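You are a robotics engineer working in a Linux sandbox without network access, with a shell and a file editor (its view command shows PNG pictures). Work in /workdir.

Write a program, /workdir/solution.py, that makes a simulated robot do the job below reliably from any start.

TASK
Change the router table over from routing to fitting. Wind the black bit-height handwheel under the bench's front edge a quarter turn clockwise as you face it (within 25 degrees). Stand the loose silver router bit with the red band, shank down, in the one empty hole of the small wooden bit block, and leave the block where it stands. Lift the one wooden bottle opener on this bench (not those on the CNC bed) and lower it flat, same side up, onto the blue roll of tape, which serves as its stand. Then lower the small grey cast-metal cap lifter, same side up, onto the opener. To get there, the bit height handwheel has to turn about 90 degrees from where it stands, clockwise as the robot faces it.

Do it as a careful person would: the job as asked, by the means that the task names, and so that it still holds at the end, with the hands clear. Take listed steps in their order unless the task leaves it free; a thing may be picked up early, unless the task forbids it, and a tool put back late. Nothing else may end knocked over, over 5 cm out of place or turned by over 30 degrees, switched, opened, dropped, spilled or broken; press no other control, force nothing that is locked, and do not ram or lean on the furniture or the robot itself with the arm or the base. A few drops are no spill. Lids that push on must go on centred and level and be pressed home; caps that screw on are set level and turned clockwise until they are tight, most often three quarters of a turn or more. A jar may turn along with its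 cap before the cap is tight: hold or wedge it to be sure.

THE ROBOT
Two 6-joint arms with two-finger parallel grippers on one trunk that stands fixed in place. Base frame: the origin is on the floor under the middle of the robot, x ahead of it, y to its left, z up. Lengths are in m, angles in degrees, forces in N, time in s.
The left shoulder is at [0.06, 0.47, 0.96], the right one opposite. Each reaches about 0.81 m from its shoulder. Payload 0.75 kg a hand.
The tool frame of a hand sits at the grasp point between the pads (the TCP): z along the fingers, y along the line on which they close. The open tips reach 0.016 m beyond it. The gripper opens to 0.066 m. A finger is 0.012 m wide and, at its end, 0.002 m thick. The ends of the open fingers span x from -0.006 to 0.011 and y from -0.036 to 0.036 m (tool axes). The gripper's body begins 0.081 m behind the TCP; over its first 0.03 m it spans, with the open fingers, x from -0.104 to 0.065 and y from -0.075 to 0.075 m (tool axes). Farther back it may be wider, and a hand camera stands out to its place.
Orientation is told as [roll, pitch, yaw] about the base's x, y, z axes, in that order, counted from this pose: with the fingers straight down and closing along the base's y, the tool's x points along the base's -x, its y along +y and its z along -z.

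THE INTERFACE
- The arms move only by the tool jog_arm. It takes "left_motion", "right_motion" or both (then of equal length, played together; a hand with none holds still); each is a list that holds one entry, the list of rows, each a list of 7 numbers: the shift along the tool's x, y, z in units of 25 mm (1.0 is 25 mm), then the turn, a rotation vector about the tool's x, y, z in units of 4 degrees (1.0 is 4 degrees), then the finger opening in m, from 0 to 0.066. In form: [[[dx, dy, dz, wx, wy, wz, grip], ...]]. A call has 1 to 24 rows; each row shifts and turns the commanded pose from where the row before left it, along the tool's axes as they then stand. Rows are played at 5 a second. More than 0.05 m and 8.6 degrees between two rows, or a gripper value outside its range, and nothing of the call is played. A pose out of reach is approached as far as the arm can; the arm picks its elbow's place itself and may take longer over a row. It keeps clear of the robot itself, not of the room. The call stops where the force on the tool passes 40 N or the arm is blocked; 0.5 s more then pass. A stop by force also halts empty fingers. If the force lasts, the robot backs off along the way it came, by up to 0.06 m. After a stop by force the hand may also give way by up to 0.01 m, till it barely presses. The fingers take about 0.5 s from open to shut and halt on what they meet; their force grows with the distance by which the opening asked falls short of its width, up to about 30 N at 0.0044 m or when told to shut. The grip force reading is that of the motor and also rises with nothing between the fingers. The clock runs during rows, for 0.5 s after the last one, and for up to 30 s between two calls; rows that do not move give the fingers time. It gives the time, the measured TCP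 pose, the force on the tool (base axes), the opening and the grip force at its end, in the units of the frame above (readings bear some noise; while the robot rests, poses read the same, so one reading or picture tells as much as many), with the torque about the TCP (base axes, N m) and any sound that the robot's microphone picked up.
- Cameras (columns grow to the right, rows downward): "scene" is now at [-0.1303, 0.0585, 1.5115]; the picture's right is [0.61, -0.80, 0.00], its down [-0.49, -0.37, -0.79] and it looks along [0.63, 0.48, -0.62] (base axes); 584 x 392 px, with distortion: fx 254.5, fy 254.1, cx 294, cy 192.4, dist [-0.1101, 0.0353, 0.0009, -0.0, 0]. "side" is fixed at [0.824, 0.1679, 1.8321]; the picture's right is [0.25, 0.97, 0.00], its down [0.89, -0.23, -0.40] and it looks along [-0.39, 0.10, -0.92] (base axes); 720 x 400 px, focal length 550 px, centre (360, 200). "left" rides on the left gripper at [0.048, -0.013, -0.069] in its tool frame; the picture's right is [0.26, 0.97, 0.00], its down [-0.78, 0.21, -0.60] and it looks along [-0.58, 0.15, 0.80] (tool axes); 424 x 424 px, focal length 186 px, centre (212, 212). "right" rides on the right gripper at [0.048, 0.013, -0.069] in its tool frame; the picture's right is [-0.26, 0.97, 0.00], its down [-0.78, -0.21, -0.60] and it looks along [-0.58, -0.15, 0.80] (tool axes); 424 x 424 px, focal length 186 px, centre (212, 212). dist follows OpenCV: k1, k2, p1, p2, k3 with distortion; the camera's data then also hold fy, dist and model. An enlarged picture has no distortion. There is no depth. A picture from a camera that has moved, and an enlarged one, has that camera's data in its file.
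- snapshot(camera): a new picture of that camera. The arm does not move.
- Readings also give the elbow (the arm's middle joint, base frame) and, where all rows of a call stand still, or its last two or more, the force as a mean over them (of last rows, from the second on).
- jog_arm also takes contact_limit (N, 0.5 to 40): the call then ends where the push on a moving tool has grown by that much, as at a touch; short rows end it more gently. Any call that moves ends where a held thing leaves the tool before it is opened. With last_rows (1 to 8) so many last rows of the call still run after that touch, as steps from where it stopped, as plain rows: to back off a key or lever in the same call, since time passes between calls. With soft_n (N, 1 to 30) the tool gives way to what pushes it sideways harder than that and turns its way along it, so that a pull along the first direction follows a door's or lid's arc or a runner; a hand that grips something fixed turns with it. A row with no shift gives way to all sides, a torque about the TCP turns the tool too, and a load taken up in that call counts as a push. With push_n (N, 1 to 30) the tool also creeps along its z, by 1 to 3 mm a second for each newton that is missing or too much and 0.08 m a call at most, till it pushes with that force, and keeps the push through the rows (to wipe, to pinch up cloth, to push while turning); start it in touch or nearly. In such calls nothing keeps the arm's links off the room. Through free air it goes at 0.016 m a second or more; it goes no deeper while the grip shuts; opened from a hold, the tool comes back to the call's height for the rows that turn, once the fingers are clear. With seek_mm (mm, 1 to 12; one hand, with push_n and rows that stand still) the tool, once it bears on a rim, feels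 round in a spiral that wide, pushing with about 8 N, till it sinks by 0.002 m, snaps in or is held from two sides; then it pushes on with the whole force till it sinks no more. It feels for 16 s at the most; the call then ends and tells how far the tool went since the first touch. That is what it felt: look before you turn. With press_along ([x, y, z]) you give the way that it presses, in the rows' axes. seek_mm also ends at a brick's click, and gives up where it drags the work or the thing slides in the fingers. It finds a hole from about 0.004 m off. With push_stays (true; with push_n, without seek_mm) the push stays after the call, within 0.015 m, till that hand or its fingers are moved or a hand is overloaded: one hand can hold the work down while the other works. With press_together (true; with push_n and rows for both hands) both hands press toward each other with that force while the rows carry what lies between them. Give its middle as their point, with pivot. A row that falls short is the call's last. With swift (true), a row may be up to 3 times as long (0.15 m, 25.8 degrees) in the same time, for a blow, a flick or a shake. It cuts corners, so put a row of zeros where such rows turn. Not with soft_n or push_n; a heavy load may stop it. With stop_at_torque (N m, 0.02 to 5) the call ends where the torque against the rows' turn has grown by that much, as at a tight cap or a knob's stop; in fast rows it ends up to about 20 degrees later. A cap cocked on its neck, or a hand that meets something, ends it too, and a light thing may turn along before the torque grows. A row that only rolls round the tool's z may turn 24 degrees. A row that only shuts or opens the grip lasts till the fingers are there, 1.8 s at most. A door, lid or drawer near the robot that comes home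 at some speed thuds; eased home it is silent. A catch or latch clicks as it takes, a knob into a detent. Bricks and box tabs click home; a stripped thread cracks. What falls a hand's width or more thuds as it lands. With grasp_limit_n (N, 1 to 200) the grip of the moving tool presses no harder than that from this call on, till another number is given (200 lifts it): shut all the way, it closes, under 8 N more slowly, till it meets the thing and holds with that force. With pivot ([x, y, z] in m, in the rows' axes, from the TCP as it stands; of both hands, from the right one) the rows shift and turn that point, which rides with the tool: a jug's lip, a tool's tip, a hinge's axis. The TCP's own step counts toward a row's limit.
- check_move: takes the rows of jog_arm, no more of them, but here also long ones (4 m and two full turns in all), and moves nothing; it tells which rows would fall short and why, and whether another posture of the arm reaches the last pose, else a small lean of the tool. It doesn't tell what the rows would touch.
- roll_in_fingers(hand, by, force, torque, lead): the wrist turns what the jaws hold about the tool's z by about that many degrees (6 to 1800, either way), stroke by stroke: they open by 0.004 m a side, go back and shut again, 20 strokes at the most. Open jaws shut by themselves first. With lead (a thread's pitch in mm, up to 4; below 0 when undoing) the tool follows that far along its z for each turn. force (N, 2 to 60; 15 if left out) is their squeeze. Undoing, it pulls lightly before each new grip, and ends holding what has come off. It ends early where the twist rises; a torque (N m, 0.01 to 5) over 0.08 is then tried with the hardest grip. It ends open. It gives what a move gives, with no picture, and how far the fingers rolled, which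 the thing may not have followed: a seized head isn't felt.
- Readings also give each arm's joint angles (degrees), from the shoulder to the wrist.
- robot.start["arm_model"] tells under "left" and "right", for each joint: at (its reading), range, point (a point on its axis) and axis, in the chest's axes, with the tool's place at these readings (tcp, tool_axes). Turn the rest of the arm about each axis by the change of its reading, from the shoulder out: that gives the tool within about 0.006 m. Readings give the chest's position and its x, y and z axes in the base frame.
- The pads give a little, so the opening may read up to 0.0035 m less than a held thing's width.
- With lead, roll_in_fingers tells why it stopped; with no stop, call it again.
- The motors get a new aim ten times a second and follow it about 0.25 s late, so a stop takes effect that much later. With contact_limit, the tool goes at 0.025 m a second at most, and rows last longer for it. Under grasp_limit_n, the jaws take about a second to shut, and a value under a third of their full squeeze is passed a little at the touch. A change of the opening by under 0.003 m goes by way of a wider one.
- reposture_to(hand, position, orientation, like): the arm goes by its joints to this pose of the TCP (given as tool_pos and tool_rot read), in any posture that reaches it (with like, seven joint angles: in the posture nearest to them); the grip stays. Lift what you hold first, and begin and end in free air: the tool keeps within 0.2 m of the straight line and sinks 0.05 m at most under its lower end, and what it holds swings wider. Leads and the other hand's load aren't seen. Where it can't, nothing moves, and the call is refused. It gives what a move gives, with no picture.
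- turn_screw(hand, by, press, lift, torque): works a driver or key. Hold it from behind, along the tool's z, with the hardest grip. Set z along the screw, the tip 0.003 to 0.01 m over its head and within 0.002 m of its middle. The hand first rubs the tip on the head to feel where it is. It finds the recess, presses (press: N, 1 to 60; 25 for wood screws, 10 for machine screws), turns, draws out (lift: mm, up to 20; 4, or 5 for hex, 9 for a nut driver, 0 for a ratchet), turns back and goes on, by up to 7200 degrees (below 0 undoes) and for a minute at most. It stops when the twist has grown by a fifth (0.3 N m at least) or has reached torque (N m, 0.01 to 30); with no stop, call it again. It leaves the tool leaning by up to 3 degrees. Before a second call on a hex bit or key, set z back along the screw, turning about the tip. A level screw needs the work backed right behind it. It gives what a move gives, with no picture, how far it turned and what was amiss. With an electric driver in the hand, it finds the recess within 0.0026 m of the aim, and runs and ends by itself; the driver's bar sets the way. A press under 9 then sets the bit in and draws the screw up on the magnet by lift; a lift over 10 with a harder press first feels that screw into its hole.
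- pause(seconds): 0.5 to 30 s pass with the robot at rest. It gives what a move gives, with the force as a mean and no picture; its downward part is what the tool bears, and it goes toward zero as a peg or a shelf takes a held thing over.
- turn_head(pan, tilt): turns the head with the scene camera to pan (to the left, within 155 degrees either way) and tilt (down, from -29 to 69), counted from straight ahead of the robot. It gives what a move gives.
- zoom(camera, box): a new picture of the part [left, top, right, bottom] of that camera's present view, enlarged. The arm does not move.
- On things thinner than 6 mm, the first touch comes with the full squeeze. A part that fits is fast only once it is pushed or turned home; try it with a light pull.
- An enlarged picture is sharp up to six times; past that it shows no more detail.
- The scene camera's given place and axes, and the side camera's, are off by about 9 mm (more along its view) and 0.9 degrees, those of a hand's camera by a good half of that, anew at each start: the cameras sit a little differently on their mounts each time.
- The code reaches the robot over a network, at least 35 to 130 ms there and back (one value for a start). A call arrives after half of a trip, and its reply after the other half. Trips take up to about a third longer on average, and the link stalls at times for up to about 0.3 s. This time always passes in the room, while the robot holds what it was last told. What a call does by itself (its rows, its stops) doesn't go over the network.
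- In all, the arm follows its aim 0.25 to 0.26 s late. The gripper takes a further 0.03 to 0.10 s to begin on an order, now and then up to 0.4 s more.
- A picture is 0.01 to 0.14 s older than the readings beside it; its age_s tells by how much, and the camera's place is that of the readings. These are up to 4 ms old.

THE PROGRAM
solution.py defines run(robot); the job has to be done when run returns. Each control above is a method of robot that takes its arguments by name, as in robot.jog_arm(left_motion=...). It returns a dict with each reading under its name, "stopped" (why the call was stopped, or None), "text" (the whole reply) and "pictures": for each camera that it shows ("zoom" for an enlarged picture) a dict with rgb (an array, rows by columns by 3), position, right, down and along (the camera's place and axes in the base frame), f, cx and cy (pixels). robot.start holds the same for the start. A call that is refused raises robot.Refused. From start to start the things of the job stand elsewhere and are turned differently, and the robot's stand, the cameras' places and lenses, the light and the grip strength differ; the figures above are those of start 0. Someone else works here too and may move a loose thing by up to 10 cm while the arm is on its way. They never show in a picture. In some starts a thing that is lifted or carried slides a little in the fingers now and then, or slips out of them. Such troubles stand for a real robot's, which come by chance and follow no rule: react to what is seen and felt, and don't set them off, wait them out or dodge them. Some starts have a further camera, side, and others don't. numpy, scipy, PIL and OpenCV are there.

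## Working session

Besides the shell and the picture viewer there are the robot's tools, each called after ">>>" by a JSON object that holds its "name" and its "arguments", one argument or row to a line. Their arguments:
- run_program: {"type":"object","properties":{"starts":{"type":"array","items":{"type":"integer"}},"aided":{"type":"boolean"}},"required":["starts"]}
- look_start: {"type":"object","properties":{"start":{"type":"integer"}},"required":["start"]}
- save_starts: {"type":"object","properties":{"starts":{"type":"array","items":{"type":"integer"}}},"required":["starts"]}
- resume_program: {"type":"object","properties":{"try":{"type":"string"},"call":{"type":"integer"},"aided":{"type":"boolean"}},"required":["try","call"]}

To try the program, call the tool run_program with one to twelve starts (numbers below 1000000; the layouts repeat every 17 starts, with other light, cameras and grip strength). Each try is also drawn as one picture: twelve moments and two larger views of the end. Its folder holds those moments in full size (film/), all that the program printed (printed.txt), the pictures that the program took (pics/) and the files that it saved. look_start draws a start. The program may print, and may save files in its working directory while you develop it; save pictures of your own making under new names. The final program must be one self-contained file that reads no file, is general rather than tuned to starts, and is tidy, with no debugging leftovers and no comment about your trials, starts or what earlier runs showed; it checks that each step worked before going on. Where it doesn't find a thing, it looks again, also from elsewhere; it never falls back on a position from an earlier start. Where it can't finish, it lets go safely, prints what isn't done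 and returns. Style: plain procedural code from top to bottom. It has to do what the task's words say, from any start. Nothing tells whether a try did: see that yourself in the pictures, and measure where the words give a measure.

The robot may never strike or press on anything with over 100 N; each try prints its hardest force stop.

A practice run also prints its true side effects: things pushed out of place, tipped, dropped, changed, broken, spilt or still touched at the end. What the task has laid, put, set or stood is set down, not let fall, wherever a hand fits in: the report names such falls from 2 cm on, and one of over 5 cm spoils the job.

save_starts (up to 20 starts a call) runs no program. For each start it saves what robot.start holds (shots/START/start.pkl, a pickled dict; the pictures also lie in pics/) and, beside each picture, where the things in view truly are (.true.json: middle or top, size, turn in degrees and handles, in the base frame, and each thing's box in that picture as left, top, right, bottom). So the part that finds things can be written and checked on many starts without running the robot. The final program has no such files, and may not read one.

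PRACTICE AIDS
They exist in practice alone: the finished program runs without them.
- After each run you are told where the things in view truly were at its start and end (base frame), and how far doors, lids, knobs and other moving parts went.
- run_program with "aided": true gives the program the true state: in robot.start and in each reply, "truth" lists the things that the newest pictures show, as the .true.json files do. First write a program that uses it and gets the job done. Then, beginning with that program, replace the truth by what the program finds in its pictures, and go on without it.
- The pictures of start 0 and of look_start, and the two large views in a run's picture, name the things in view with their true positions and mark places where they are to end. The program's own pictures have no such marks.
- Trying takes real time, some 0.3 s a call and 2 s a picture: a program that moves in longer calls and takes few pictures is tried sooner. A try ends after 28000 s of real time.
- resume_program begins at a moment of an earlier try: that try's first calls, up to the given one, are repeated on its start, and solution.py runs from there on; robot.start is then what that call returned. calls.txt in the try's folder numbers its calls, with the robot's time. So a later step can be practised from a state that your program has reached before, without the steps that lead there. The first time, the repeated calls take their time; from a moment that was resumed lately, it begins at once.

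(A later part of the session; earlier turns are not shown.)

View /workdir/v/a.png

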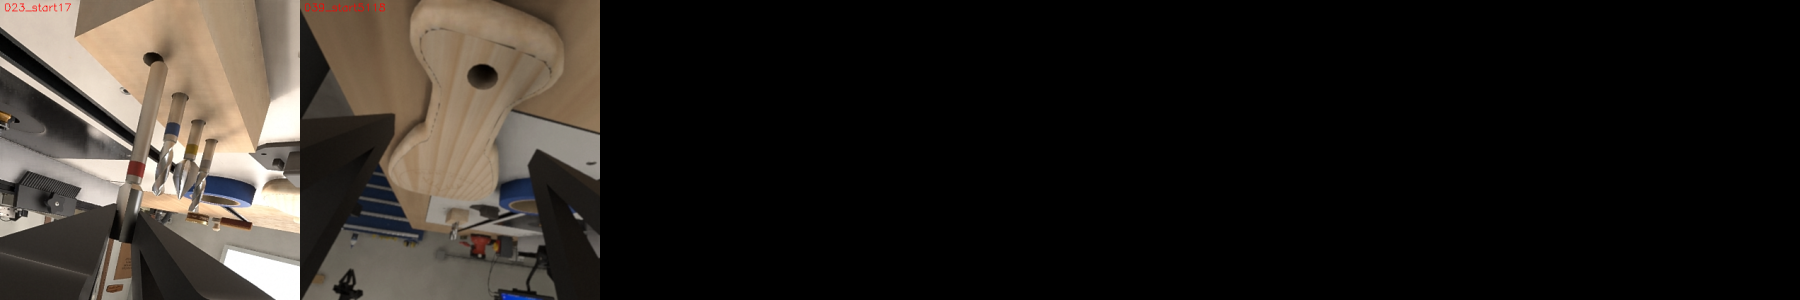

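```bash
cd /workdir; wc -l src/*; cat src/d_world.py; cat src/c_vision.py
```

```text
  112 src/a_geom.py
  213 src/b_motion.py
  188 src/c_vision.py
  153 src/d_world.py
   51 src/e_things.py
  344 src/f_find.py
  190 src/g_plan.py
  532 src/h_steps.py
 1783 total


def white_in(view, otherwise):
    """The colour of the table's white top in this view."""
    top = np.mgrid[TOP_FRONT + 0.01:TRACK_FRONT - 0.01:0.01, 0.01 - TOP_SIDE:TOP_SIDE:0.01, 0:1][..., 0]
    pixels = project(view, np.moveaxis(top, 0, 2))
    colours = sample(view["light"], pixels)[sample(view["shown"], pixels) > 0.99]
    if len(colours) < 300:
        return otherwise
    return np.median(colours[colours[:, 2] >= np.percentile(colours[:, 2], 30)], axis=0) + 0.001


def turn_head_to(robot, camera_place, point):
    way = point - camera_place
    robot.turn_head(pan=float(bearing(way)), tilt=float(min(bearing([norm(way[:2]), -way[2]]), 68)))


def look_from_head(job, point):
    """Turns the head to a point on the bench and finds the camera's true pose from the table's lines."""
    robot, base = job["robot"], job["base"]
    turn_head_to(robot, robot.start["pictures"]["scene"]["position"], carried(inv(base), point))
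    view = snapshot(robot, "scene")
    stated, spread = view["pose"], np.diag([0.012] * 3 + [0.015] * 3)
    views = [view]

    def model(change):
        return [(each, nudged(base @ stated, change), TABLE_EDGES) for each in views]
    change, _, _ = fit(model, np.zeros(6), spread, search(model, np.zeros(6), spread, 15))
    view["pose"] = nudged(base @ stated, change)
    views = [zoom(view, (-0.19, y, 0), 0.55) for y in (-0.2, 0.25)]
    change, quality, _ = fit(model, np.zeros(6), spread, change)
    view["pose"] = nudged(base @ stated, change)
    log("head", quality, change)  #D
    if quality < 0.55:
        return False
    base = turn(Z, bearing((view["pose"] @ inv(stated))[:2, 0]))
    base[:3, 3] = (view["pose"][:3, 3] - carried(base, stated[:3, 3])) * [1, 1, 0] - BENCH_HEIGHT * Z
    view["white"] = white_in(view, np.full(3, 0.6))
    job.update(scene=view, base=base)
    return True


def find_table(job):
    robot = job["robot"]
    pan, tilt = robot.start["head pan, tilt"]
    for pan, tilt in ((pan, tilt), (0, 45), (35, 45), (-35, 45)):
        robot.turn_head(pan=pan, tilt=tilt)
        score, bench = spot_table(snapshot(robot, "scene"))
        job["base"] = inv(bench)
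        if score > 0.3 and look_from_head(job, (-0.27, 0.1, 0)):
            for arm in job["arms"]:
                arm["base"] = job["base"]
            return True
    return False


# ---------------------------------------------------------------- calibrating the hands

FINGERTIP = np.array([0.0025, 0, 0.0169])


def finger_corners(opening, depth):
    """The four corners of the finger on the tool's +y side, this far back from its tip."""
    return np.array([(x, opening / 2 + y, FINGERTIP[2] - depth)
                     for x in (0.0074 + 0.204 * depth, -0.0025 - 0.358 * depth)
                     for y in (0.1005 * depth, 0.0022 + 0.437 * depth)])


def finger_edges(opening):
    """The outline of both fingers as the hand's camera sees it, in the tool frame."""
    tip, near, middle, far = (finger_corners(opening, depth) for depth in (0, 0.001, 0.03, 0.05))
    one = np.vstack([edges_along(corners, DARKER, 0.0012) for corners in (
        (middle[1], near[1]), (tip[0] - 0.001 * X, tip[2] + 0.001 * X), (near[2], far[2]))])
    return np.vstack([one, np.c_[one[:, :6] * [1, -1, 1, 1, -1, 1], np.full(len(one), LIGHTER)]])


def screens_of(arm):
    """The fingers and what they hold, as clouds of points in the tool frame."""
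    corners = np.vstack([finger_corners(arm["width"], depth) for depth in (0, 0.07)])
    load = [carried(arm["load"], body_of(arm["holds"]))] if arm["holds"] in ("opener", "lifter") else []
    return [corners, corners * [1, -1, 1]] + load


def look_from_hand(arm):
    """A view of the hand's camera. The table's lines in it sharpen what is known of the arm's errors."""
    take_reading(arm, arm["robot"].pause(seconds=0.5))
    whole = snapshot(arm["robot"], arm["hand"])
    camera = whole["pose"] = tool_pose(arm) @ arm["mount"]
    view = screened(whole, [carried(tool_pose(arm), points) for points in screens_of(arm)]
                    + [carried(pose, body_of(name)) for name, pose in arm["things"].items() if name != arm["holds"]])
    edges = TABLE_EDGES[carried(inv(camera), TABLE_EDGES[:, :3])[:, 2] > 0.04]
    edges = edges[sample(view["shown"], project(view, edges[:, :3], camera)) > 0] if len(edges) else edges
    spread = np.linalg.cholesky(arm["doubt"] + np.diag(FRESH_DOUBT ** 2))

    def model(errors):
        return [(view, true_pose(arm, arm["joints"], errors) @ arm["mount"], edges)]
    trusted = False
    if len(edges) > 40:
        errors, quality, doubt = fit(model, arm["errors"], spread, search(model, arm["errors"], spread, 40))
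        trusted = quality > 0.45
        before = tool_pose(arm)  #D
        if trusted:
            arm.update(errors=errors, doubt=doubt)
        log("  look", arm["hand"], len(edges), quality, (tool_pose(arm) - before)[:3, 3] * 1e3, np.degrees(rotation_of(tool_pose(arm) @ inv(before))))  #D
    if not arm["calibrated"]:
        arm["white"] = white_in(view, arm["white"])
    whole.update(pose=tool_pose(arm) @ arm["mount"], white=arm["white"], trusted=trusted)
    return screened(whole, [carried(tool_pose(arm), points) for points in screens_of(arm)[:2]])


def find_mount(arm):
    """Finds where the camera sits on the hand from the outline of the fingers against the white top."""
    robot, hand, nominal = arm["robot"], arm["hand"], CAMERA_MOUNT[arm["hand"]]
    shots = []
    for opening, span in ((OPEN, 0.11), (0.02, 0.09)):
        if arm["grip"] != opening:
            set_grip(arm, opening)
        whole = dict(as_view(robot.start["pictures"][hand]), robot=robot, camera=hand, pose=nominal)
        shots.append((zoom(whole, (0, 0, 0), span), finger_edges(arm["width"])))

    def model(change):
        return [(view, nudged(nominal, change), edges) for view, edges in shots]
    for view, edges in shots: keep("mount", view, edges=edges)  #D
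    spread, change, best = np.diag([0.005] * 3 + [0.008] * 3), np.zeros(6), 0.6
    for reach in (90, 50):
        change, quality, _ = fit(model, np.zeros(6), spread, search(model, change, spread, reach), (15, 10, 6, 4, 2, 2))
        log("  mounting", hand, quality, change)  #D
        if quality > best:
            best, arm["mount"] = quality, nudged(nominal, change)
    log("mount", hand, best)  #D
    return best > 0.6


def hover_pose(arm, point, yaw=0):
    """A pose high over the point, with the fingers leaning as the reach asks."""
    way = point - shoulder_of(arm)
    lean = np.clip(200 * (norm(way[:2]) - 0.56), -10, 20)
    return overhead(arm, rigid(point) @ turn(Z, bearing(way)) @ turn(Y, -lean) @ turn(Z, yaw) @ FINGERS_DOWN)


def calibrate(arm):
    """Learns the camera's mount and the arm's errors over the white top; tells whether that worked."""
    if arm["calibrated"]:
        return True
    mounted, looks = False, 0
    for x, y, yaw in ((-0.23, 0.24, 0), (-0.28, 0.12, 45), (-0.2, 0.18, -30), (-0.25, 0.3, 20), (-0.3, 0.05, 0)):
        travel(arm, hover_pose(arm, np.array([x, np.clip(shoulder_of(arm)[1], -y, y), 0]), yaw * SIDE[arm["hand"]]))
        mounted = mounted or find_mount(arm)
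        looks += mounted and look_from_hand(arm)["trusted"]
        if looks == 2:
            arm["calibrated"] = True
            break
    return arm["calibrated"]


# ---------------------------------------------------------------- pictures

def as_view(picture):
    """A picture without distortion, in linear light, with its camera's stated pose."""
    rgb, centre = picture["rgb"], np.array([picture["cx"], picture["cy"]]) - 0.5
    if picture.get("dist") is not None:
        lens = np.array([[picture["f"], 0, centre[0]], [0, picture["fy"], centre[1]], [0, 0, 1]])
        ideal = np.array([[picture["f"], 0, centre[0]], [0, picture["f"], centre[1]], [0, 0, 1]])
        rgb = cv2.undistort(rgb, lens, np.array(picture["dist"]), None, ideal)
    pose = rigid(picture["position"], rotation_of(np.column_stack([picture[key] for key in ("right", "down", "along")])))
    return dict(light=(rgb.astype(np.float32) / 255) ** 2.2, f=picture["f"], centre=centre, pose=pose,
                shown=np.pad(np.ones(np.subtract(rgb.shape[:2], 6), np.float32), 3), screens=[])


def project(view, points, pose=None):
    pose = view["pose"] if pose is None else pose
    seen = (np.asarray(points) - pose[:3, 3]) @ pose[:3, :3]
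    return view["centre"] + view["f"] * seen[..., :2] / np.maximum(seen[..., 2:], 1e-3)


def sample(image, pixels):
    grid = np.clip(pixels, -1e4, 1e4).reshape(len(pixels), -1, 2).astype(np.float32)
    return cv2.remap(image, grid, None, cv2.INTER_LINEAR).reshape(pixels.shape[:-1] + image.shape[2:])


def screened(view, screens):
    """The view with the parts out of use that lie behind any of the screens, each a cloud of points."""
    shown = view["shown"].copy()
    for points in screens:
        outline = cv2.convexHull(np.clip(project(view, points), -30000, 30000).astype(np.int32))
        cv2.fillConvexPoly(shown, outline, 0)
        cv2.polylines(shown, [outline], True, 0, 7)
    return {**view, "shown": shown, "screens": view["screens"] + screens}


def zoom(view, point, span):
    """An enlarged view, about span metres high at the point, from the camera whose whole view is given."""
    size = np.array(view["shown"].shape[::-1])
    share = np.clip(span * view["f"] / carried(inv(view["pose"]), point)[2] / size[1], 1 / 6, 1)
    corner = np.clip(project(view, point) - size * share / 2, 0, size * (1 - share))
    box = np.r_[corner, corner + size * share].astype(int).tolist()
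    picture = view["robot"].zoom(camera=view["camera"], box=box)["pictures"]["zoom"]
    return screened({**view, **as_view(picture), "pose": view["pose"]}, view["screens"])


def snapshot(robot, camera):
    return dict(as_view(robot.snapshot(camera=camera)["pictures"][camera]), robot=robot, camera=camera)


def from_above(view, low, high, height, cell):
    """The view laid onto a level plane, as a map with rows along x and columns along y, and what it covers."""
    xs, ys = np.meshgrid(np.arange(low[0], high[0], cell), np.arange(low[1], high[1], cell), indexing="ij")
    pixels = project(view, np.dstack([xs, ys, np.full_like(xs, height)]))
    return sample(view["light"], pixels), sample(view["shown"], pixels) > 0.99


# ---------------------------------------------------------------- fitting models to edges

# An edge is a row of seven numbers: a point, a point a little farther along it, and its kind.
# Seen along the edge, its left side is the darker or the lighter one, or either; or it is a dark line.
DARKER, LIGHTER, EITHER, DARK_LINE = range(4)


def edges_along(corners, kind, spacing):
    rows = []
    for start, end in zip(np.array(corners[:-1], float), np.array(corners[1:], float)):
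        count = max(1, round(norm(end - start) / spacing))
        points = start + np.outer((np.arange(count) + 0.5) / count, end - start)
        rows.append(np.c_[points, points + 1e-4 * (end - start) / norm(end - start), np.full(count, kind)])
    return np.vstack(rows)


def edges_moved(pose, edges):
    return np.c_[carried(pose, edges[:, :3]), carried(pose, edges[:, 3:6]), edges[:, 6]]


def edge_strengths(view, camera, edges, reach):
    """How strongly each edge shows at offsets of up to reach pixels across it."""
    start = project(view, edges[:, :3], camera)
    along = project(view, edges[:, 3:6], camera) - start
    along /= norm(along, axis=1, keepdims=True) + 1e-12
    across = along[:, ::-1] * [1, -1]
    offsets = np.arange(-reach - 6, reach + 6.25, 0.5)
    pixels = start[:, None] + offsets[:, None] * across[:, None]
    profile = sum(sample(view["light"], pixels + k * along[:, None]) for k in (-1.5, 0, 1.5)) / 3
    slopes = gaussian_filter1d(profile, 1.6, axis=1, order=1) / (profile.mean((1, 2), keepdims=True) + 0.01)
    slope = slopes.mean(2)
    falls, rises = np.maximum(-slope, 0), np.maximum(slope, 0)
    dips = np.sqrt(np.max([np.roll(falls, k, 1) * np.roll(rises, -k, 1) for k in range(2, 10)], 0))
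    strength = np.choose(edges[:, 6:].astype(int), [falls, rises, np.sqrt(slope ** 2 + 4 * slopes.var(2)), dips])
    shown = maximum_filter1d(1 - sample(view["shown"], pixels), 7, axis=1) < 0.01
    return across, offsets[12:-12], np.where(shown, strength, np.nan)[:, 12:-12]


def edge_slopes(model, state, spread, across):
    """How many pixels each edge moves across itself for a step along each column of spread."""
    def places(values):
        return np.vstack([project(view, edges[:, :3], camera) for view, camera, edges in model(values)])
    now = places(state)
    return np.array([((places(state + 1e-3 * step) - now) * across).sum(1) * 1e3 for step in spread.T]).T


def search(model, guess, spread, reach):
    """The state near the guess that puts most edges on edges of the pictures, found by trying many."""
    found = [edge_strengths(*part, reach) for part in model(guess)]
    strength = np.nan_to_num(np.vstack([part[2] for part in found]))
    useful = strength.max(1) > 0.04
    if useful.sum() < 10:
        return guess
    slopes = edge_slopes(model, guess, spread, np.vstack([part[0] for part in found]))[useful]
    strength = np.minimum(strength[useful] / 0.08, 1) ** 2
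    random = np.random.default_rng(0)
    trials = random.normal(size=(4000, spread.shape[1]))
    for blur in (6, 4, 2.5, 1.5, 1):
        blurred = gaussian_filter1d(maximum_filter1d(strength, int(2 * blur) + 1, axis=1), blur, axis=1)
        blurred[:, [0, -1]] = 0
        columns = np.clip(np.rint(2 * (trials @ slopes.T + reach)), 0, 4 * reach).astype(int)
        scores = blurred[np.arange(len(slopes)), columns].sum(1) - 0.5 * (trials ** 2).sum(1)
        best = trials[np.argsort(-scores)[:60]]
        scatter = min(0.5, blur / np.sqrt((slopes ** 2).sum(1).mean()))
        trials = np.vstack([best, random.normal(np.repeat(best, 30, 0), scatter)])
    return guess + spread @ best[0]


def fit(model, guess, spread, start=None, reaches=(6, 4, 3, 2, 2)):
    """Pulls a model onto the nearest edges. model(state) lists (view, camera pose, edges) for each view.

    Gives the state, the share of the edges in sight that were met, and the covariance."""
    state = np.array(guess if start is None else start, float)
    for reach in reaches:
        found = [edge_strengths(*part, reach) for part in model(state)]
        offsets, strength = found[0][1][1:-1], np.vstack([part[2] for part in found])
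        before, here, after = strength[:, :-2], strength[:, 1:-1], strength[:, 2:]
        peaks = (here >= before) & (here > after) & (here > 0.02)
        merit = np.where(peaks, np.sqrt(here) * np.exp(-1.1 * (offsets / reach) ** 2), 0)
        exact = offsets + 0.25 * (before - after) / np.minimum(before - 2 * here + after, -1e-9)
        met = peaks.any(1)
        misses = np.where(met, exact[np.arange(len(met)), merit.argmax(1)], 0)
        slopes = edge_slopes(model, state, spread, np.vstack([part[0] for part in found])) * met[:, None]
        step = np.zeros(spread.shape[1])
        for scale in (reach / 2, reach / 3, reach / 4, reach / 4):
            weights = 2 / (1 + ((misses - slopes @ step) / scale) ** 2)
            stiffness = slopes.T @ (slopes * weights[:, None]) + np.eye(len(step))
            step = np.linalg.solve(stiffness, slopes.T @ (weights * misses) - np.linalg.pinv(spread) @ (state - guess))
        state = state + spread @ step
    in_sight = np.isfinite(strength[:, 2 * reach]).sum()
    quality = (met & (abs(misses - slopes @ step) < 1)).sum() / max(in_sight, 0.25 * len(met))
    return state, quality, spread @ inv(stiffness) @ spread.T


# ---------------------------------------------------------------- the router table

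# The bench frame has its origin where the router's bit comes through the top, x away from the front edge.
BENCH_HEIGHT = 0.83
FRONT_EDGE = -0.415
TOP_FRONT, TOP_SIDE = -0.3365, 0.4112
TRACK_FRONT, TRACK_BACK = -0.154, -0.1243
PLATE_FRONT, PLATE_SIDE = -0.1121, 0.1486
TABLE_EDGES = np.vstack([edges_along([(*start, 0), (*end, 0)], kind, 0.009) for start, end, kind in [
    ((TOP_FRONT, -0.4), (TOP_FRONT, 0.4), DARK_LINE),
    ((-0.33, TOP_SIDE), (-0.16, TOP_SIDE), DARK_LINE), ((-0.12, TOP_SIDE), (0.1, TOP_SIDE), DARK_LINE),
    ((-0.33, -TOP_SIDE), (-0.16, -TOP_SIDE), DARK_LINE), ((-0.12, -TOP_SIDE), (0.1, -TOP_SIDE), DARK_LINE),
    ((TRACK_FRONT, 0.7), (TRACK_FRONT, -0.7), DARKER), ((TRACK_BACK, -0.7), (TRACK_BACK, 0.7), DARKER),
    ((PLATE_FRONT, 0.13), (PLATE_FRONT, -0.13), DARKER),
    ((-0.09, -PLATE_SIDE), (0.09, -PLATE_SIDE), DARKER), ((0.09, PLATE_SIDE), (-0.09, PLATE_SIDE), DARKER),
    ((FRONT_EDGE, -0.7), (FRONT_EDGE, 0.7), DARKER)]])


def spot_table(view):
    """A rough pose of the bench frame, from the pattern of white top, black parts and wood, and its score."""
    cell, low = 0.008, np.array([0.0, -1.5])
    light, covered = from_above(view, low, (1.5, 1.5), BENCH_HEIGHT, cell)
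    logs = np.log(light + 0.01)
    features = np.dstack([logs.mean(2), 2 * (logs[..., 0] - logs[..., 2])])
    features[~covered] = features[covered].mean(0) if covered.any() else 0
    grid = np.dstack([*np.meshgrid(np.arange(-0.4, 0.1, cell), np.arange(-0.55, 0.55, cell), indexing="ij")])
    trials = []
    for yaw in range(-18, 19, 2):
        x, y = np.moveaxis(grid @ turn(Z, yaw)[:2, :2], 2, 0)
        pattern = np.where(((x > TOP_FRONT) & (abs(y) < TOP_SIDE))[..., None], (0, 0), (-0.5, 2))
        pattern[(x > TRACK_FRONT) & (x < TRACK_BACK) | (x > PLATE_FRONT) & (abs(y) < PLATE_SIDE)] = (-2.5, 0)
        scores = cv2.matchTemplate(features, pattern.astype(np.float32), cv2.TM_CCOEFF_NORMED)
        scores *= cv2.matchTemplate(np.float32(covered), np.ones_like(x, np.float32), cv2.TM_CCORR) > 0.6 * x.size
        place = low + cell * np.array(np.unravel_index(scores.argmax(), scores.shape)) - grid[0, 0]
        trials.append((scores.max(), rigid((*place, BENCH_HEIGHT)) @ turn(Z, yaw)))
    return max(trials, key=lambda trial: trial[0])
```

```bash
cd /workdir; cat src/e_things.py src/f_find.py
```

```text
# ---------------------------------------------------------------- the things

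def rectangle(x_low, x_high, y_low, y_high):
    return np.array([(x_low, y_low), (x_high, y_low), (x_high, y_high), (x_low, y_high)])


def circle(x, y, radius, count=24):
    angles = np.linspace(0, 2 * np.pi, count, endpoint=False)
    return np.c_[x + radius * np.cos(angles), y + radius * np.sin(angles)]


def level(outline, height):
    return np.c_[outline, np.full(len(outline), height)]


# A thing's frame has its origin on the ground under its middle. Outlines run counterclockwise.
SHANK_RADIUS, CHAMFER, BAND_RADIUS, BAND_LOW, BAND_HIGH = 0.0032, 0.0007, 0.0033, 0.034, 0.039
BIT_AXIS = rigid((-0.032, 0, 0.0032)) @ turn(Y, 88)  # from the shank's tip toward the head
BLOCK_HEIGHT, HOLE_DEPTH, HOLE_RADIUS = 0.03, 0.022, 0.004
HOLE = np.array([0.036, 0, BLOCK_HEIGHT])
TAPE_HEIGHT, OPENER_HEIGHT = 0.025, 0.019
OPENER_SIDE = np.array([(-1397, 87), (-1382, 229), (-1325, 325), (-1223, 339), (-1159, 312), (-1023, 227), (-905, 231),
                        (-521, 271), (-362, 382), (54, 559), (418, 676), (770, 722), (1109, 681), (1284, 580),
                        (1372, 379), (1400, 102)]) / 1e4
OPENER_OUTLINE = np.vstack([OPENER_SIDE * [1, -1], OPENER_SIDE[::-1]])
LIFTER_PLATE = np.array([(0, 335), (-300, 158), (-342, -148), (-245, -330), (245, -330), (342, -148), (300, 158)]) / 1e4
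LIFTER_HOOD = rectangle(-0.0202, 0.0202, 0.0008, 0.0185)
# Each thing as upright prisms: outline, foot and top.
SOLIDS = {"tape": [(circle(0, 0, 0.056, 48), 0, TAPE_HEIGHT)],
          "opener": [(OPENER_OUTLINE, 0, OPENER_HEIGHT)],
          "block": [(rectangle(-0.055, 0.055, -0.022, 0.022), 0, BLOCK_HEIGHT),
                    (rectangle(-0.04, 0.016, -0.006, 0.006), BLOCK_HEIGHT, 0.074)],
          "lifter": [(LIFTER_PLATE, 0, 0.0035), (LIFTER_HOOD, 0.0035, 0.022)],
          "bit": [(rectangle(-0.032, 0.032, -0.005, 0.005), 0, 0.01)]}
SEATED_BIT = level(circle(*HOLE[:2], 0.006), 0.074)
# The bench and what stands on it for good, as outline and top: the fence, the sander, the tins and blocks.
FIXTURES = [(rectangle(FRONT_EDGE, 0.5, -1, 1), -0.007), (rectangle(0.07, 0.5, -1, 1), 0.12),
            (rectangle(-0.09, 0.5, -1, -0.43), 0.15), (rectangle(-0.16, 0.5, 0.74, 1), 0.06)]
PLATFORM = level(rectangle(-0.4, 0.185, -0.6, 0.6), BENCH_HEIGHT + 0.003)


def prism_points(outline, foot, top, spacing=0.012):
    ring = edges_along(level([*outline, outline[0]], 0), EITHER, spacing)[:, :2]
    return np.vstack([level(np.vstack([outline, ring]), height)
                      for height in np.linspace(foot, top, 2 + int((top - foot) / 0.03))])


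def body_of(name):
    return np.vstack([prism_points(*solid) for solid in SOLIDS[name]])


# ---------------------------------------------------------------- finding the things

BAND_MIDDLE = (BAND_LOW + BAND_HIGH) / 2
BAND = carried(BIT_AXIS, BAND_MIDDLE * Z)
# Lightness, red over green and green over blue, as logarithms against the white top: mean and scatter.
COLOURS = {"tape": ((-1.4, -0.6, -1.05), (1.2, 0.35, 0.4)), "opener": ((-0.1, 0.2, 0.25), (0.55, 0.12, 0.13)),
           "block": ((-0.25, 0.24, 0.32), (0.6, 0.12, 0.13)), "lifter": ((-2.3, 0.09, 0.08), (1.1, 0.2, 0.2))}
# Where that colour shows, and the height at which the thing's outline is first picked out.
PATCHES = {"tape": (np.vstack([circle(0, 0, 0.054), circle(0, 0, 0.044)[::-1]]), TAPE_HEIGHT),
           "opener": (OPENER_OUTLINE * [0.93, 0.8], 0.01), "lifter": (LIFTER_PLATE * 0.85, 0.002),
           "block": (rectangle(-0.05, 0.05, -0.018, 0.018), BLOCK_HEIGHT)}


def colour_features(light, white):
    logs = np.log(light / white + 0.01)
    return np.stack([logs.mean(-1), logs[..., 0] - logs[..., 1], logs[..., 1] - logs[..., 2]], -1).astype(np.float32)


def likeness(name, light, white):
    """How much each pixel looks like the thing, from 0 to 1. Pale wood may be burnt out by the sun."""
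    mean, scatter = COLOURS[name]
    alike = np.exp(-0.5 * (((colour_features(light, white) - mean) / scatter) ** 2).sum(-1))
    return np.maximum(alike, 0.4 * (light[..., 0] > 0.95) * (name in ("opener", "block"))).astype(np.float32)


def redness(light, white):
    return np.clip(colour_features(light, white) @ np.float32([0, 2.5, -2.5]) - 0.5, 0, 1)


def ring_edges(outline, height, kind, spacing):
    return edges_along(level([*outline, outline[0]], height), kind, spacing)


def prism_edges(outline, foot, top, eye, spacing, rounding=0):
    """The edges of an upright prism as they show from the eye."""
    ring = ring_edges(outline, top, EITHER, spacing)
    outward, sight = np.cross(ring[:, 3:6] - ring[:, :3], Z) / 1e-4, eye - ring[:, :3]
    slant = np.arctan2((sight * outward).sum(1), sight[:, 2])[:, None]
    drop = rounding * (1 - abs(np.sin(slant)))
    shift = np.where(slant > 0, foot - top + drop, -drop) * Z - rounding * (1 - np.cos(slant)) * outward
    outer = ring + np.c_[shift, shift, np.zeros(len(ring))]
    return outer if rounding else np.vstack([outer, ring[slant[:, 0] > 0]])


def rod_edges(radius, low, high, eye, spacing):
    """The two sides of a rod along z as they show from the eye."""
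    side = radius * np.cross(Z, eye) / norm(eye[:2])
    return np.vstack([edges_along([way * side + low * Z, way * side + high * Z], EITHER, spacing) for way in (1, -1)])


def rim_edges(radius, height, toward, spacing):
    """The third of a circle about z that faces a given way."""
    corners = turn(Z, bearing(toward) + np.linspace(-60, 60, 7)) @ (radius, 0, height, 1)
    return edges_along(corners[:, :3], EITHER, spacing)


def edges_of(name, eye, spacing):
    """The edges of a thing, in its own frame, as they show from the eye."""
    if name == "bit":
        eye = carried(inv(BIT_AXIS), eye)
        rims = (SHANK_RADIUS, CHAMFER), (BAND_RADIUS, BAND_LOW), (BAND_RADIUS, BAND_HIGH)
        return edges_moved(BIT_AXIS, np.vstack([rod_edges(SHANK_RADIUS, CHAMFER, BAND_LOW, eye, spacing),
                                                rod_edges(BAND_RADIUS, BAND_LOW, BAND_HIGH, eye, spacing),
                                                *[rim_edges(*rim, eye, spacing / 3) for rim in rims]]))
    parts = [prism_edges(*SOLIDS[name][0], eye, spacing, {"opener": 0.0058, "lifter": 0.0005}.get(name, 0))]
    if name == "tape":
        parts.append(ring_edges(circle(0, 0, 0.041, 48), TAPE_HEIGHT, EITHER, spacing))
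    if name == "opener":
        parts.append(ring_edges(circle(-0.1177, 0, 0.0071), OPENER_HEIGHT, EITHER, spacing))
    if name == "block":
        parts.append(ring_edges(circle(*HOLE[:2], HOLE_RADIUS), BLOCK_HEIGHT, DARKER, spacing))
    if name == "lifter":
        hood, foot, top = SOLIDS[name][1]
        plate = np.vstack(parts + [ring_edges(circle(x, -0.021, 0.0025, 8), foot, EITHER, spacing) for x in (-0.02, 0.02)])
        rays = plate[:, :3] + np.linspace(0, top - foot, 6)[:, None, None] * (eye - plate[:, :3]) / eye[2]
        hidden = ((rays[..., :2] > hood[0]) & (rays[..., :2] < hood[2])).all(2).any(0)
        parts = [plate[~hidden], ring_edges(hood, top, EITHER, spacing)]
    return np.vstack(parts)


def streakiness(view, axis):
    """How well the picture along this axis shows streaks that run the length of a shiny shank and end at its tip."""
    eye, along = carried(inv(axis), view["pose"][:3, 3]), np.arange(-0.006, BAND_LOW - 0.0015, 0.001)
    strip = np.linspace(-1, 1, 17)[:, None] * SHANK_RADIUS * np.cross(Z, eye) / norm(eye[:2]) + along[:, None, None] * Z
    pixels = project(view, carried(axis, strip))
    shown = maximum_filter1d(1 - sample(view["shown"], pixels).min(1), 5) < 0.01
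    shank, beyond = shown & (along > 0.0015), shown & (along < -0.0015)
    if shank.sum() < 10:
        return 0
    logs = np.log(sample(view["light"], pixels).mean(2) + 0.02)
    slopes = gaussian_filter1d(gaussian_filter1d(logs, 1, axis=1, order=1), 0.7, axis=0)
    usual = slopes[shank].mean(0)
    alike = 2 * (slopes * usual).mean(1) / ((slopes ** 2 + usual ** 2).mean(1) + 4e-4)
    return np.sort(alike[shank])[:shank.sum() // 3].mean() - 0.5 * max(0, min(alike[beyond], default=0))


def refine_bit(view, guess, degrees):
    """The lying bit's pose near the guess, from its red band and the streaks on its shank, and a score up to 1."""
    cell, band = 0.0004, carried(guess, BAND)
    low = band[:2] - 0.014
    light, covered = from_above(view, low, 2 * band[:2] - low, band[2], cell)
    red = redness(cv2.GaussianBlur(light, (0, 0), 0.7), view["white"]) * covered
    count, _, stats, middles = cv2.connectedComponentsWithStats(np.uint8(red > 0.5))
    largest = 1 + np.argmax(stats[1:, cv2.CC_STAT_AREA]) if count > 1 else 0
    if not 1.5e-5 < stats[largest, cv2.CC_STAT_AREA] * cell ** 2 < 1e-4:
        return 0, guess
    spot = np.r_[low + cell * middles[largest, ::-1], band[2]]
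    sight = view["pose"][:3, 3] - spot

    def pose_at(yaw):
        along, across, up = carried(turn(Z, -yaw), sight)
        bulge = np.pi / 4 * SHANK_RADIUS * along / np.hypot(across, up)
        return rigid(spot) @ turn(Z, yaw) @ rigid(bulge * X - BAND)
    yaws = bearing(guess[:2, 0]) + np.arange(-3 * degrees, 3 * degrees, 0.5)
    scores = [streakiness(view, pose_at(yaw) @ BIT_AXIS) for yaw in yaws]
    log("  refine bit", max(scores), stats[largest, cv2.CC_STAT_AREA] * cell ** 2 * 1e6, (pose_at(yaws[np.argmax(scores)]) - guess)[:2, 3] * 1e3, yaws[np.argmax(scores)], max([0] + [s for s, y in zip(scores, yaws) if abs(wrapped(y - yaws[np.argmax(scores)])) > 20]))  #D
    return max(scores), pose_at(yaws[np.argmax(scores)])


def colour_share(view, name, pose):
    """How well the thing's colour shows where it should, from 0 to 1."""
    if name == "bit":
        pose, test = pose @ BIT_AXIS, redness
        patch = rim_edges(BAND_RADIUS, BAND_MIDDLE, carried(inv(pose), view["pose"][:3, 3]), 0.001)
    else:
        patch, test = ring_edges(*PATCHES[name], EITHER, 0.002), functools.partial(likeness, name)
    pixels = project(view, carried(pose, patch[:, None, :3]))
    shown = sample(view["shown"], pixels)
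    return min(1, (test(sample(view["light"], pixels), view["white"]) * shown).sum() / (shown.sum() + 0.1) / 0.3)


def tip_share(view, axis):
    """How clearly the shank ends where it should, from 0.5 to 1."""
    rim = rim_edges(SHANK_RADIUS, CHAMFER, carried(inv(axis), view["pose"][:3, 3]), 0.0005)
    strength = np.nan_to_num(edge_strengths(view, view["pose"], edges_moved(axis, rim), 1)[2])
    return np.interp(np.median(strength.max(1)), (0.03, 0.06), (0.5, 1))


def match(view, name, guess, spread):
    """A score up to 1 for how well the thing's edges and colour are seen near the guess, and its pose there."""
    eye = carried(inv(guess), view["pose"][:3, 3])
    pixel = norm(eye) / view["f"]
    edges = edges_of(name, eye, 5 * pixel)

    def model(change):
        return [(view, view["pose"], edges_moved(nudged(guess, change), edges))]
    start = search(model, np.zeros(6), spread, int(np.clip(4 * abs(spread[:3]).max() / pixel, 8, 80)))
    change, quality, _ = fit(model, np.zeros(6), spread, start, (4, 3, 2, 2))
    pose = nudged(guess, change)
    log("  match", name, round(quality, 2), round(float(colour_share(view, name, pose)), 2), change[:3] * 1e3, np.degrees(change[3:]))  #D
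    quality *= tip_share(view, pose @ BIT_AXIS) if name == "bit" else 1
    return quality * colour_share(view, name, pose), pose


def refine(view, name, guess, degrees):
    """The score and pose of a thing that lies within some millimetres and degrees of the guess."""
    if name == "bit":
        return refine_bit(view, guess, degrees)
    if is_tilted(guess):
        return match(view, name, guess, np.diag([0.012, 0.012, 0.001, 0.05, 0.05, np.radians(degrees)]))
    return match(view, name, guess, np.diag([0.003, 0.003, 0, 0, 0, np.radians(degrees)])[:, [0, 1, 5]])


def hole_darkness(view, block):
    """How much darker the place of the empty hole is than the wood round it, from 0 to 1."""
    inside, around = (np.median(sample(view["light"], project(view, carried(block, ring))[:, None]))
                      for ring in HOLE + np.array([level(circle(0, 0, radius), 0) for radius in (0.002, 0.009)]))
    return np.clip(np.log((around + 0.01) / (inside + 0.01)) / 2, 0, 1)


def mosaic(views, low, high, height, cell):
    light, covered = from_above(views[0], low, high, height, cell)
    for view in views[1:]:
        more, also = from_above(view, low, high, height, cell)
        light[also], covered = more[also], covered | also
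    return cv2.GaussianBlur(light, (0, 0), 0.7), covered


def peaks_of(scores, low, cell, least, apart):
    """Poses at the few highest peaks of a map of scores, best first."""
    poses = []
    while scores.max() > least and len(poses) < 7:
        row, column = np.unravel_index(scores.argmax(), scores.shape)
        poses.append(rigid((*(low + cell * np.array([row, column])), 0)))
        log("  peak", scores.max(), poses[-1][:2, 3])  #D
        cv2.circle(scores, (int(column), int(row)), int(apart / cell), 0, -1)
    return poses


def red_spots(views, low, high):
    """Poses of the bit that put its band on the small red spots in the views, best first."""
    cell = 0.001
    light, covered = mosaic(views, low, high, BAND[2], cell)
    red = redness(light, views[0]["white"]) * covered
    return peaks_of(cv2.blur(red, (5, 5)) - 3 * cv2.blur(red, (25, 25)), low - BAND[:2], cell, 0.15, 0.02)


def score_maps(views, name, low, high, cell, yaws, edges_at, contrast):
    """For each yaw, a map of how well the thing's colour and the level edges edges_at(yaw) show at each place."""
    patch, height = PATCHES[name]
    light, covered = mosaic(views, low, high, height, cell)
    features = colour_features(light + 0.03, views[0]["white"]) * np.float32([1, 2.5, 2.5])
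    slopes = cv2.Sobel(features, -1, 0, 1) + 1j * cv2.Sobel(features, -1, 1, 0)
    ridges = (slopes ** 2).sum(2) / ((abs(slopes) ** 2).sum(2) + contrast ** 2)
    ridges *= cv2.erode(np.float32(covered), np.ones((7, 7)))
    ridges = cv2.GaussianBlur(np.dstack([ridges.real, ridges.imag]).astype(np.float32), (0, 0), 0.7)
    alike = likeness(name, light, views[0]["white"]) * covered
    edges = [edges_moved(turn(Z, yaw), edges_at(yaw)) for yaw in yaws]
    radius = int(norm(np.vstack(edges)[:, :2], axis=1).max() / cell) + 2
    ridges, alike = (cv2.copyMakeBorder(image, *[radius] * 4, cv2.BORDER_CONSTANT) for image in (ridges, alike))
    maps = []
    for yaw, turned in zip(yaws, edges):
        normals = -((turned[:, 3:5] - turned[:, :2]) @ [1e4, 1e4j]) ** 2 / len(turned)
        pattern = np.zeros((2 * radius + 1, 2 * radius + 1, 2), np.float32)
        cells = np.rint(turned[:, :2] / cell + radius).astype(int)
        np.add.at(pattern, tuple(cells.T), np.c_[normals.real, normals.imag])
        corners = np.rint(carried(turn(Z, yaw), level(patch, 0))[:, 1::-1] / cell + radius).astype(np.int32)
        area = cv2.fillPoly(np.zeros(pattern.shape[:2], np.float32), [corners], 1)
        maps.append(cv2.matchTemplate(ridges, pattern, cv2.TM_CCORR)
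                    * np.minimum(cv2.matchTemplate(alike, area / area.sum(), cv2.TM_CCORR) / 0.5, 1))
    return np.array(maps)


def ranked_poses(maps, low, cell, yaws, least):
    """The best pose on each of the maps, best first, without the poor ones and those like a better one."""
    scores, poses = maps.max((1, 2)), []
    for k in np.argsort(-scores):
        place = low + cell * np.array(np.unravel_index(maps[k].argmax(), maps[k].shape))
        pose = rigid((*place, 0)) @ turn(Z, yaws[k])
        if scores[k] > max(least, 0.7 * scores.max()) and all(distance(pose, other) > 0.1 for other in poses):
            poses.append(pose)
            log("  candidate", round(float(scores[k]), 3), pose[:2, 3], round(bearing(pose[:2, 0])))  #D
    return poses[:7]


def candidates(views, name):
    """Poses all over the bench at which the thing's outline and colour are most alike to the views, best first."""
    low, high, cell = np.array([FRONT_EDGE - 0.06, -0.5]), (0.06, 0.8), 0.0025
    if name == "bit":
        return red_spots(views, low, high)
    yaws = np.linspace(0, 360, {"tape": 1, "lifter": 30}.get(name, 72), endpoint=False)
    outline = ring_edges(SOLIDS[name][0][0], 0, EITHER, cell)
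    maps = score_maps(views, name, low, high, cell, yaws, lambda yaw: outline, 0.9)
    if name == "lifter":
        return peaks_of(maps.max(0), low, cell, max(0.1, 0.5 * maps.max()), 0.03)
    return ranked_poses(maps, low, cell, yaws, 0.1)


def lifter_candidates(close, place):
    """The lifter's outline is nearly round; its hood and holes in a close view tell which way it is turned."""
    low, cell, yaws = place[:2] - 0.07, 0.001, np.arange(0, 360, 5)

    def edges_at(yaw):
        eye = carried(turn(Z, -yaw), close["pose"][:3, 3] - place)
        edges = edges_of("lifter", eye, 2 * cell)
        parallax = (edges[:, :3] - eye) * (edges[:, 2:3] - PATCHES["lifter"][1]) / (eye[2] - edges[:, 2:3])
        return edges + np.c_[parallax, parallax, np.zeros(len(edges))]
    maps = score_maps([close], "lifter", low, low + 0.14, cell, yaws, edges_at, 0.25)
    return ranked_poses(maps, low, cell, yaws, 0.42)


SPAN = {"bit": 0.1, "block": 0.15, "lifter": 0.22, "opener": 0.32, "tape": 0.15}
SURE = 0.55


def confirm(job, view, name):
    """Looks closely at where the thing should be and notes its exact pose; tells whether it is there."""
    if name not in job["things"]:
        return False
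    guess = job["things"][name]
    close = zoom(view, guess[:3, 3], SPAN[name])
    keep("confirm " + name, close, guess=guess)  #D
    score, pose = refine(close, name, guess, 3)
    if view["camera"] != "scene":
        # From so near, even a small error in the hand's height or lean would spoil the match.
        score = max(score, match(close, name, pose, np.diag([0.002, 0.002, 0.0015, 0.008, 0.008, 0.02]))[0])
    if score > SURE:
        job["things"][name] = pose
    return score > SURE


def settled(job, name, pose):
    """The pose in which the thing comes to rest at this place: flat, or propped on the things that lie there."""
    ground = obstacles(job, [other for other, place in job["things"].items() if other == name or place[2, 3] > 0.035])
    points = np.vstack(ring_edges(SOLIDS[name][0][0], 0, EITHER, 0.005)[:, :3] * np.linspace(0, 0.97, 12)[:, None, None])
    beside, above = gaps(ground, carried(levelled(pose), points))
    plane = linprog(OPENER_BALANCE * (name == "opener") + Z, -points - Z, (above * (beside == 0)).min(0), bounds=(-1, 1)).x
    return levelled(pose) @ rigid(plane[2] * Z, np.cross(plane, Z))


def resting_poses(job, view, name, guess):
    """The guess, and the poses on or against other things that would look much the same; the level ones first."""
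    sight, poses = view["pose"][:3, 3] - guess[:3, 3], [guess]
    for height in () if name in ("tape", "block") else (0.01, TAPE_HEIGHT, TAPE_HEIGHT + OPENER_HEIGHT):
        for _ in range(2):
            pose = settled(job, name, rigid(sight * height / sight[2]) @ guess)
            height = pose[2, 3]
        if all(distance(pose, other) > 0.005 for other in poses):
            poses.insert(0, pose)
    return sorted(poses, key=is_tilted)


def seek(job, view, views, name):
    """Searches the views for the thing all over the bench; tells whether it was found."""
    best, close, place = SURE, None, None
    for rough in candidates(views, name):
        if close is None or norm(rough[:3, 3] - place) > 0.03:
            close, place = zoom(view, rough[:3, 3], SPAN[name]), rough[:3, 3]
            keep("seek " + name, close, guess=rough)  #D
        for guess in lifter_candidates(close, rough[:3, 3]) if name == "lifter" else [rough]:
            for resting in resting_poses(job, view, name, guess):
                score, pose = refine(close, name, resting, 60 if name == "bit" else 5)
                score *= hole_darkness(close, pose) if name == "block" else 1
                if score > best:
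                    best, job["things"][name] = score + 0.03, pose
    return best > SURE


def outlooks(job):
    """Whole views with enlargements to search in: from the head, and then from the hands high over the bench."""
    for places in ([(-0.25, -0.05), (-0.25, 0.4)], [(-0.15, -0.35), (-0.15, 0.15), (-0.15, 0.6), (-0.3, 0.15)]):
        yield job["scene"], [zoom(job["scene"], (x, y, 0), 0.42) for x, y in places]
    for arm in job["arms"]:
        for aside in (-0.1, 0.3):
            place = np.array([-0.3, shoulder_of(arm)[1] + SIDE[arm["hand"]] * aside, 0.25])
            if reach_over(job, arm, hover_pose(arm, place, 120 * SIDE[arm["hand"]])):
                view = look_from_hand(arm)
                yield view, [view]


def look_around(job, needed):
    """Brings the things' poses up to date, searching for those that have moved; tells whether the needed ones are seen."""
    missing = [name for name in SOLIDS if name in (*needed, *job["things"]) and not confirm(job, job["scene"], name)]
    if missing and any([park(arm) for arm in job["arms"]]):
        missing = [name for name in missing if not confirm(job, job["scene"], name)]
    for view, views in outlooks(job) if missing else ():
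        for each in views: keep("wide", each)  #D
        missing = [name for name in missing if not seek(job, view, views, name)]
        if not set(missing) & set(needed):
            break
    log("things", {k: (*v[:3, 3].round(4).tolist(), round(bearing(v[:2, 0]))) for k, v in job["things"].items()}, "missing", missing)  #D
    return not set(missing) & set(needed)
```

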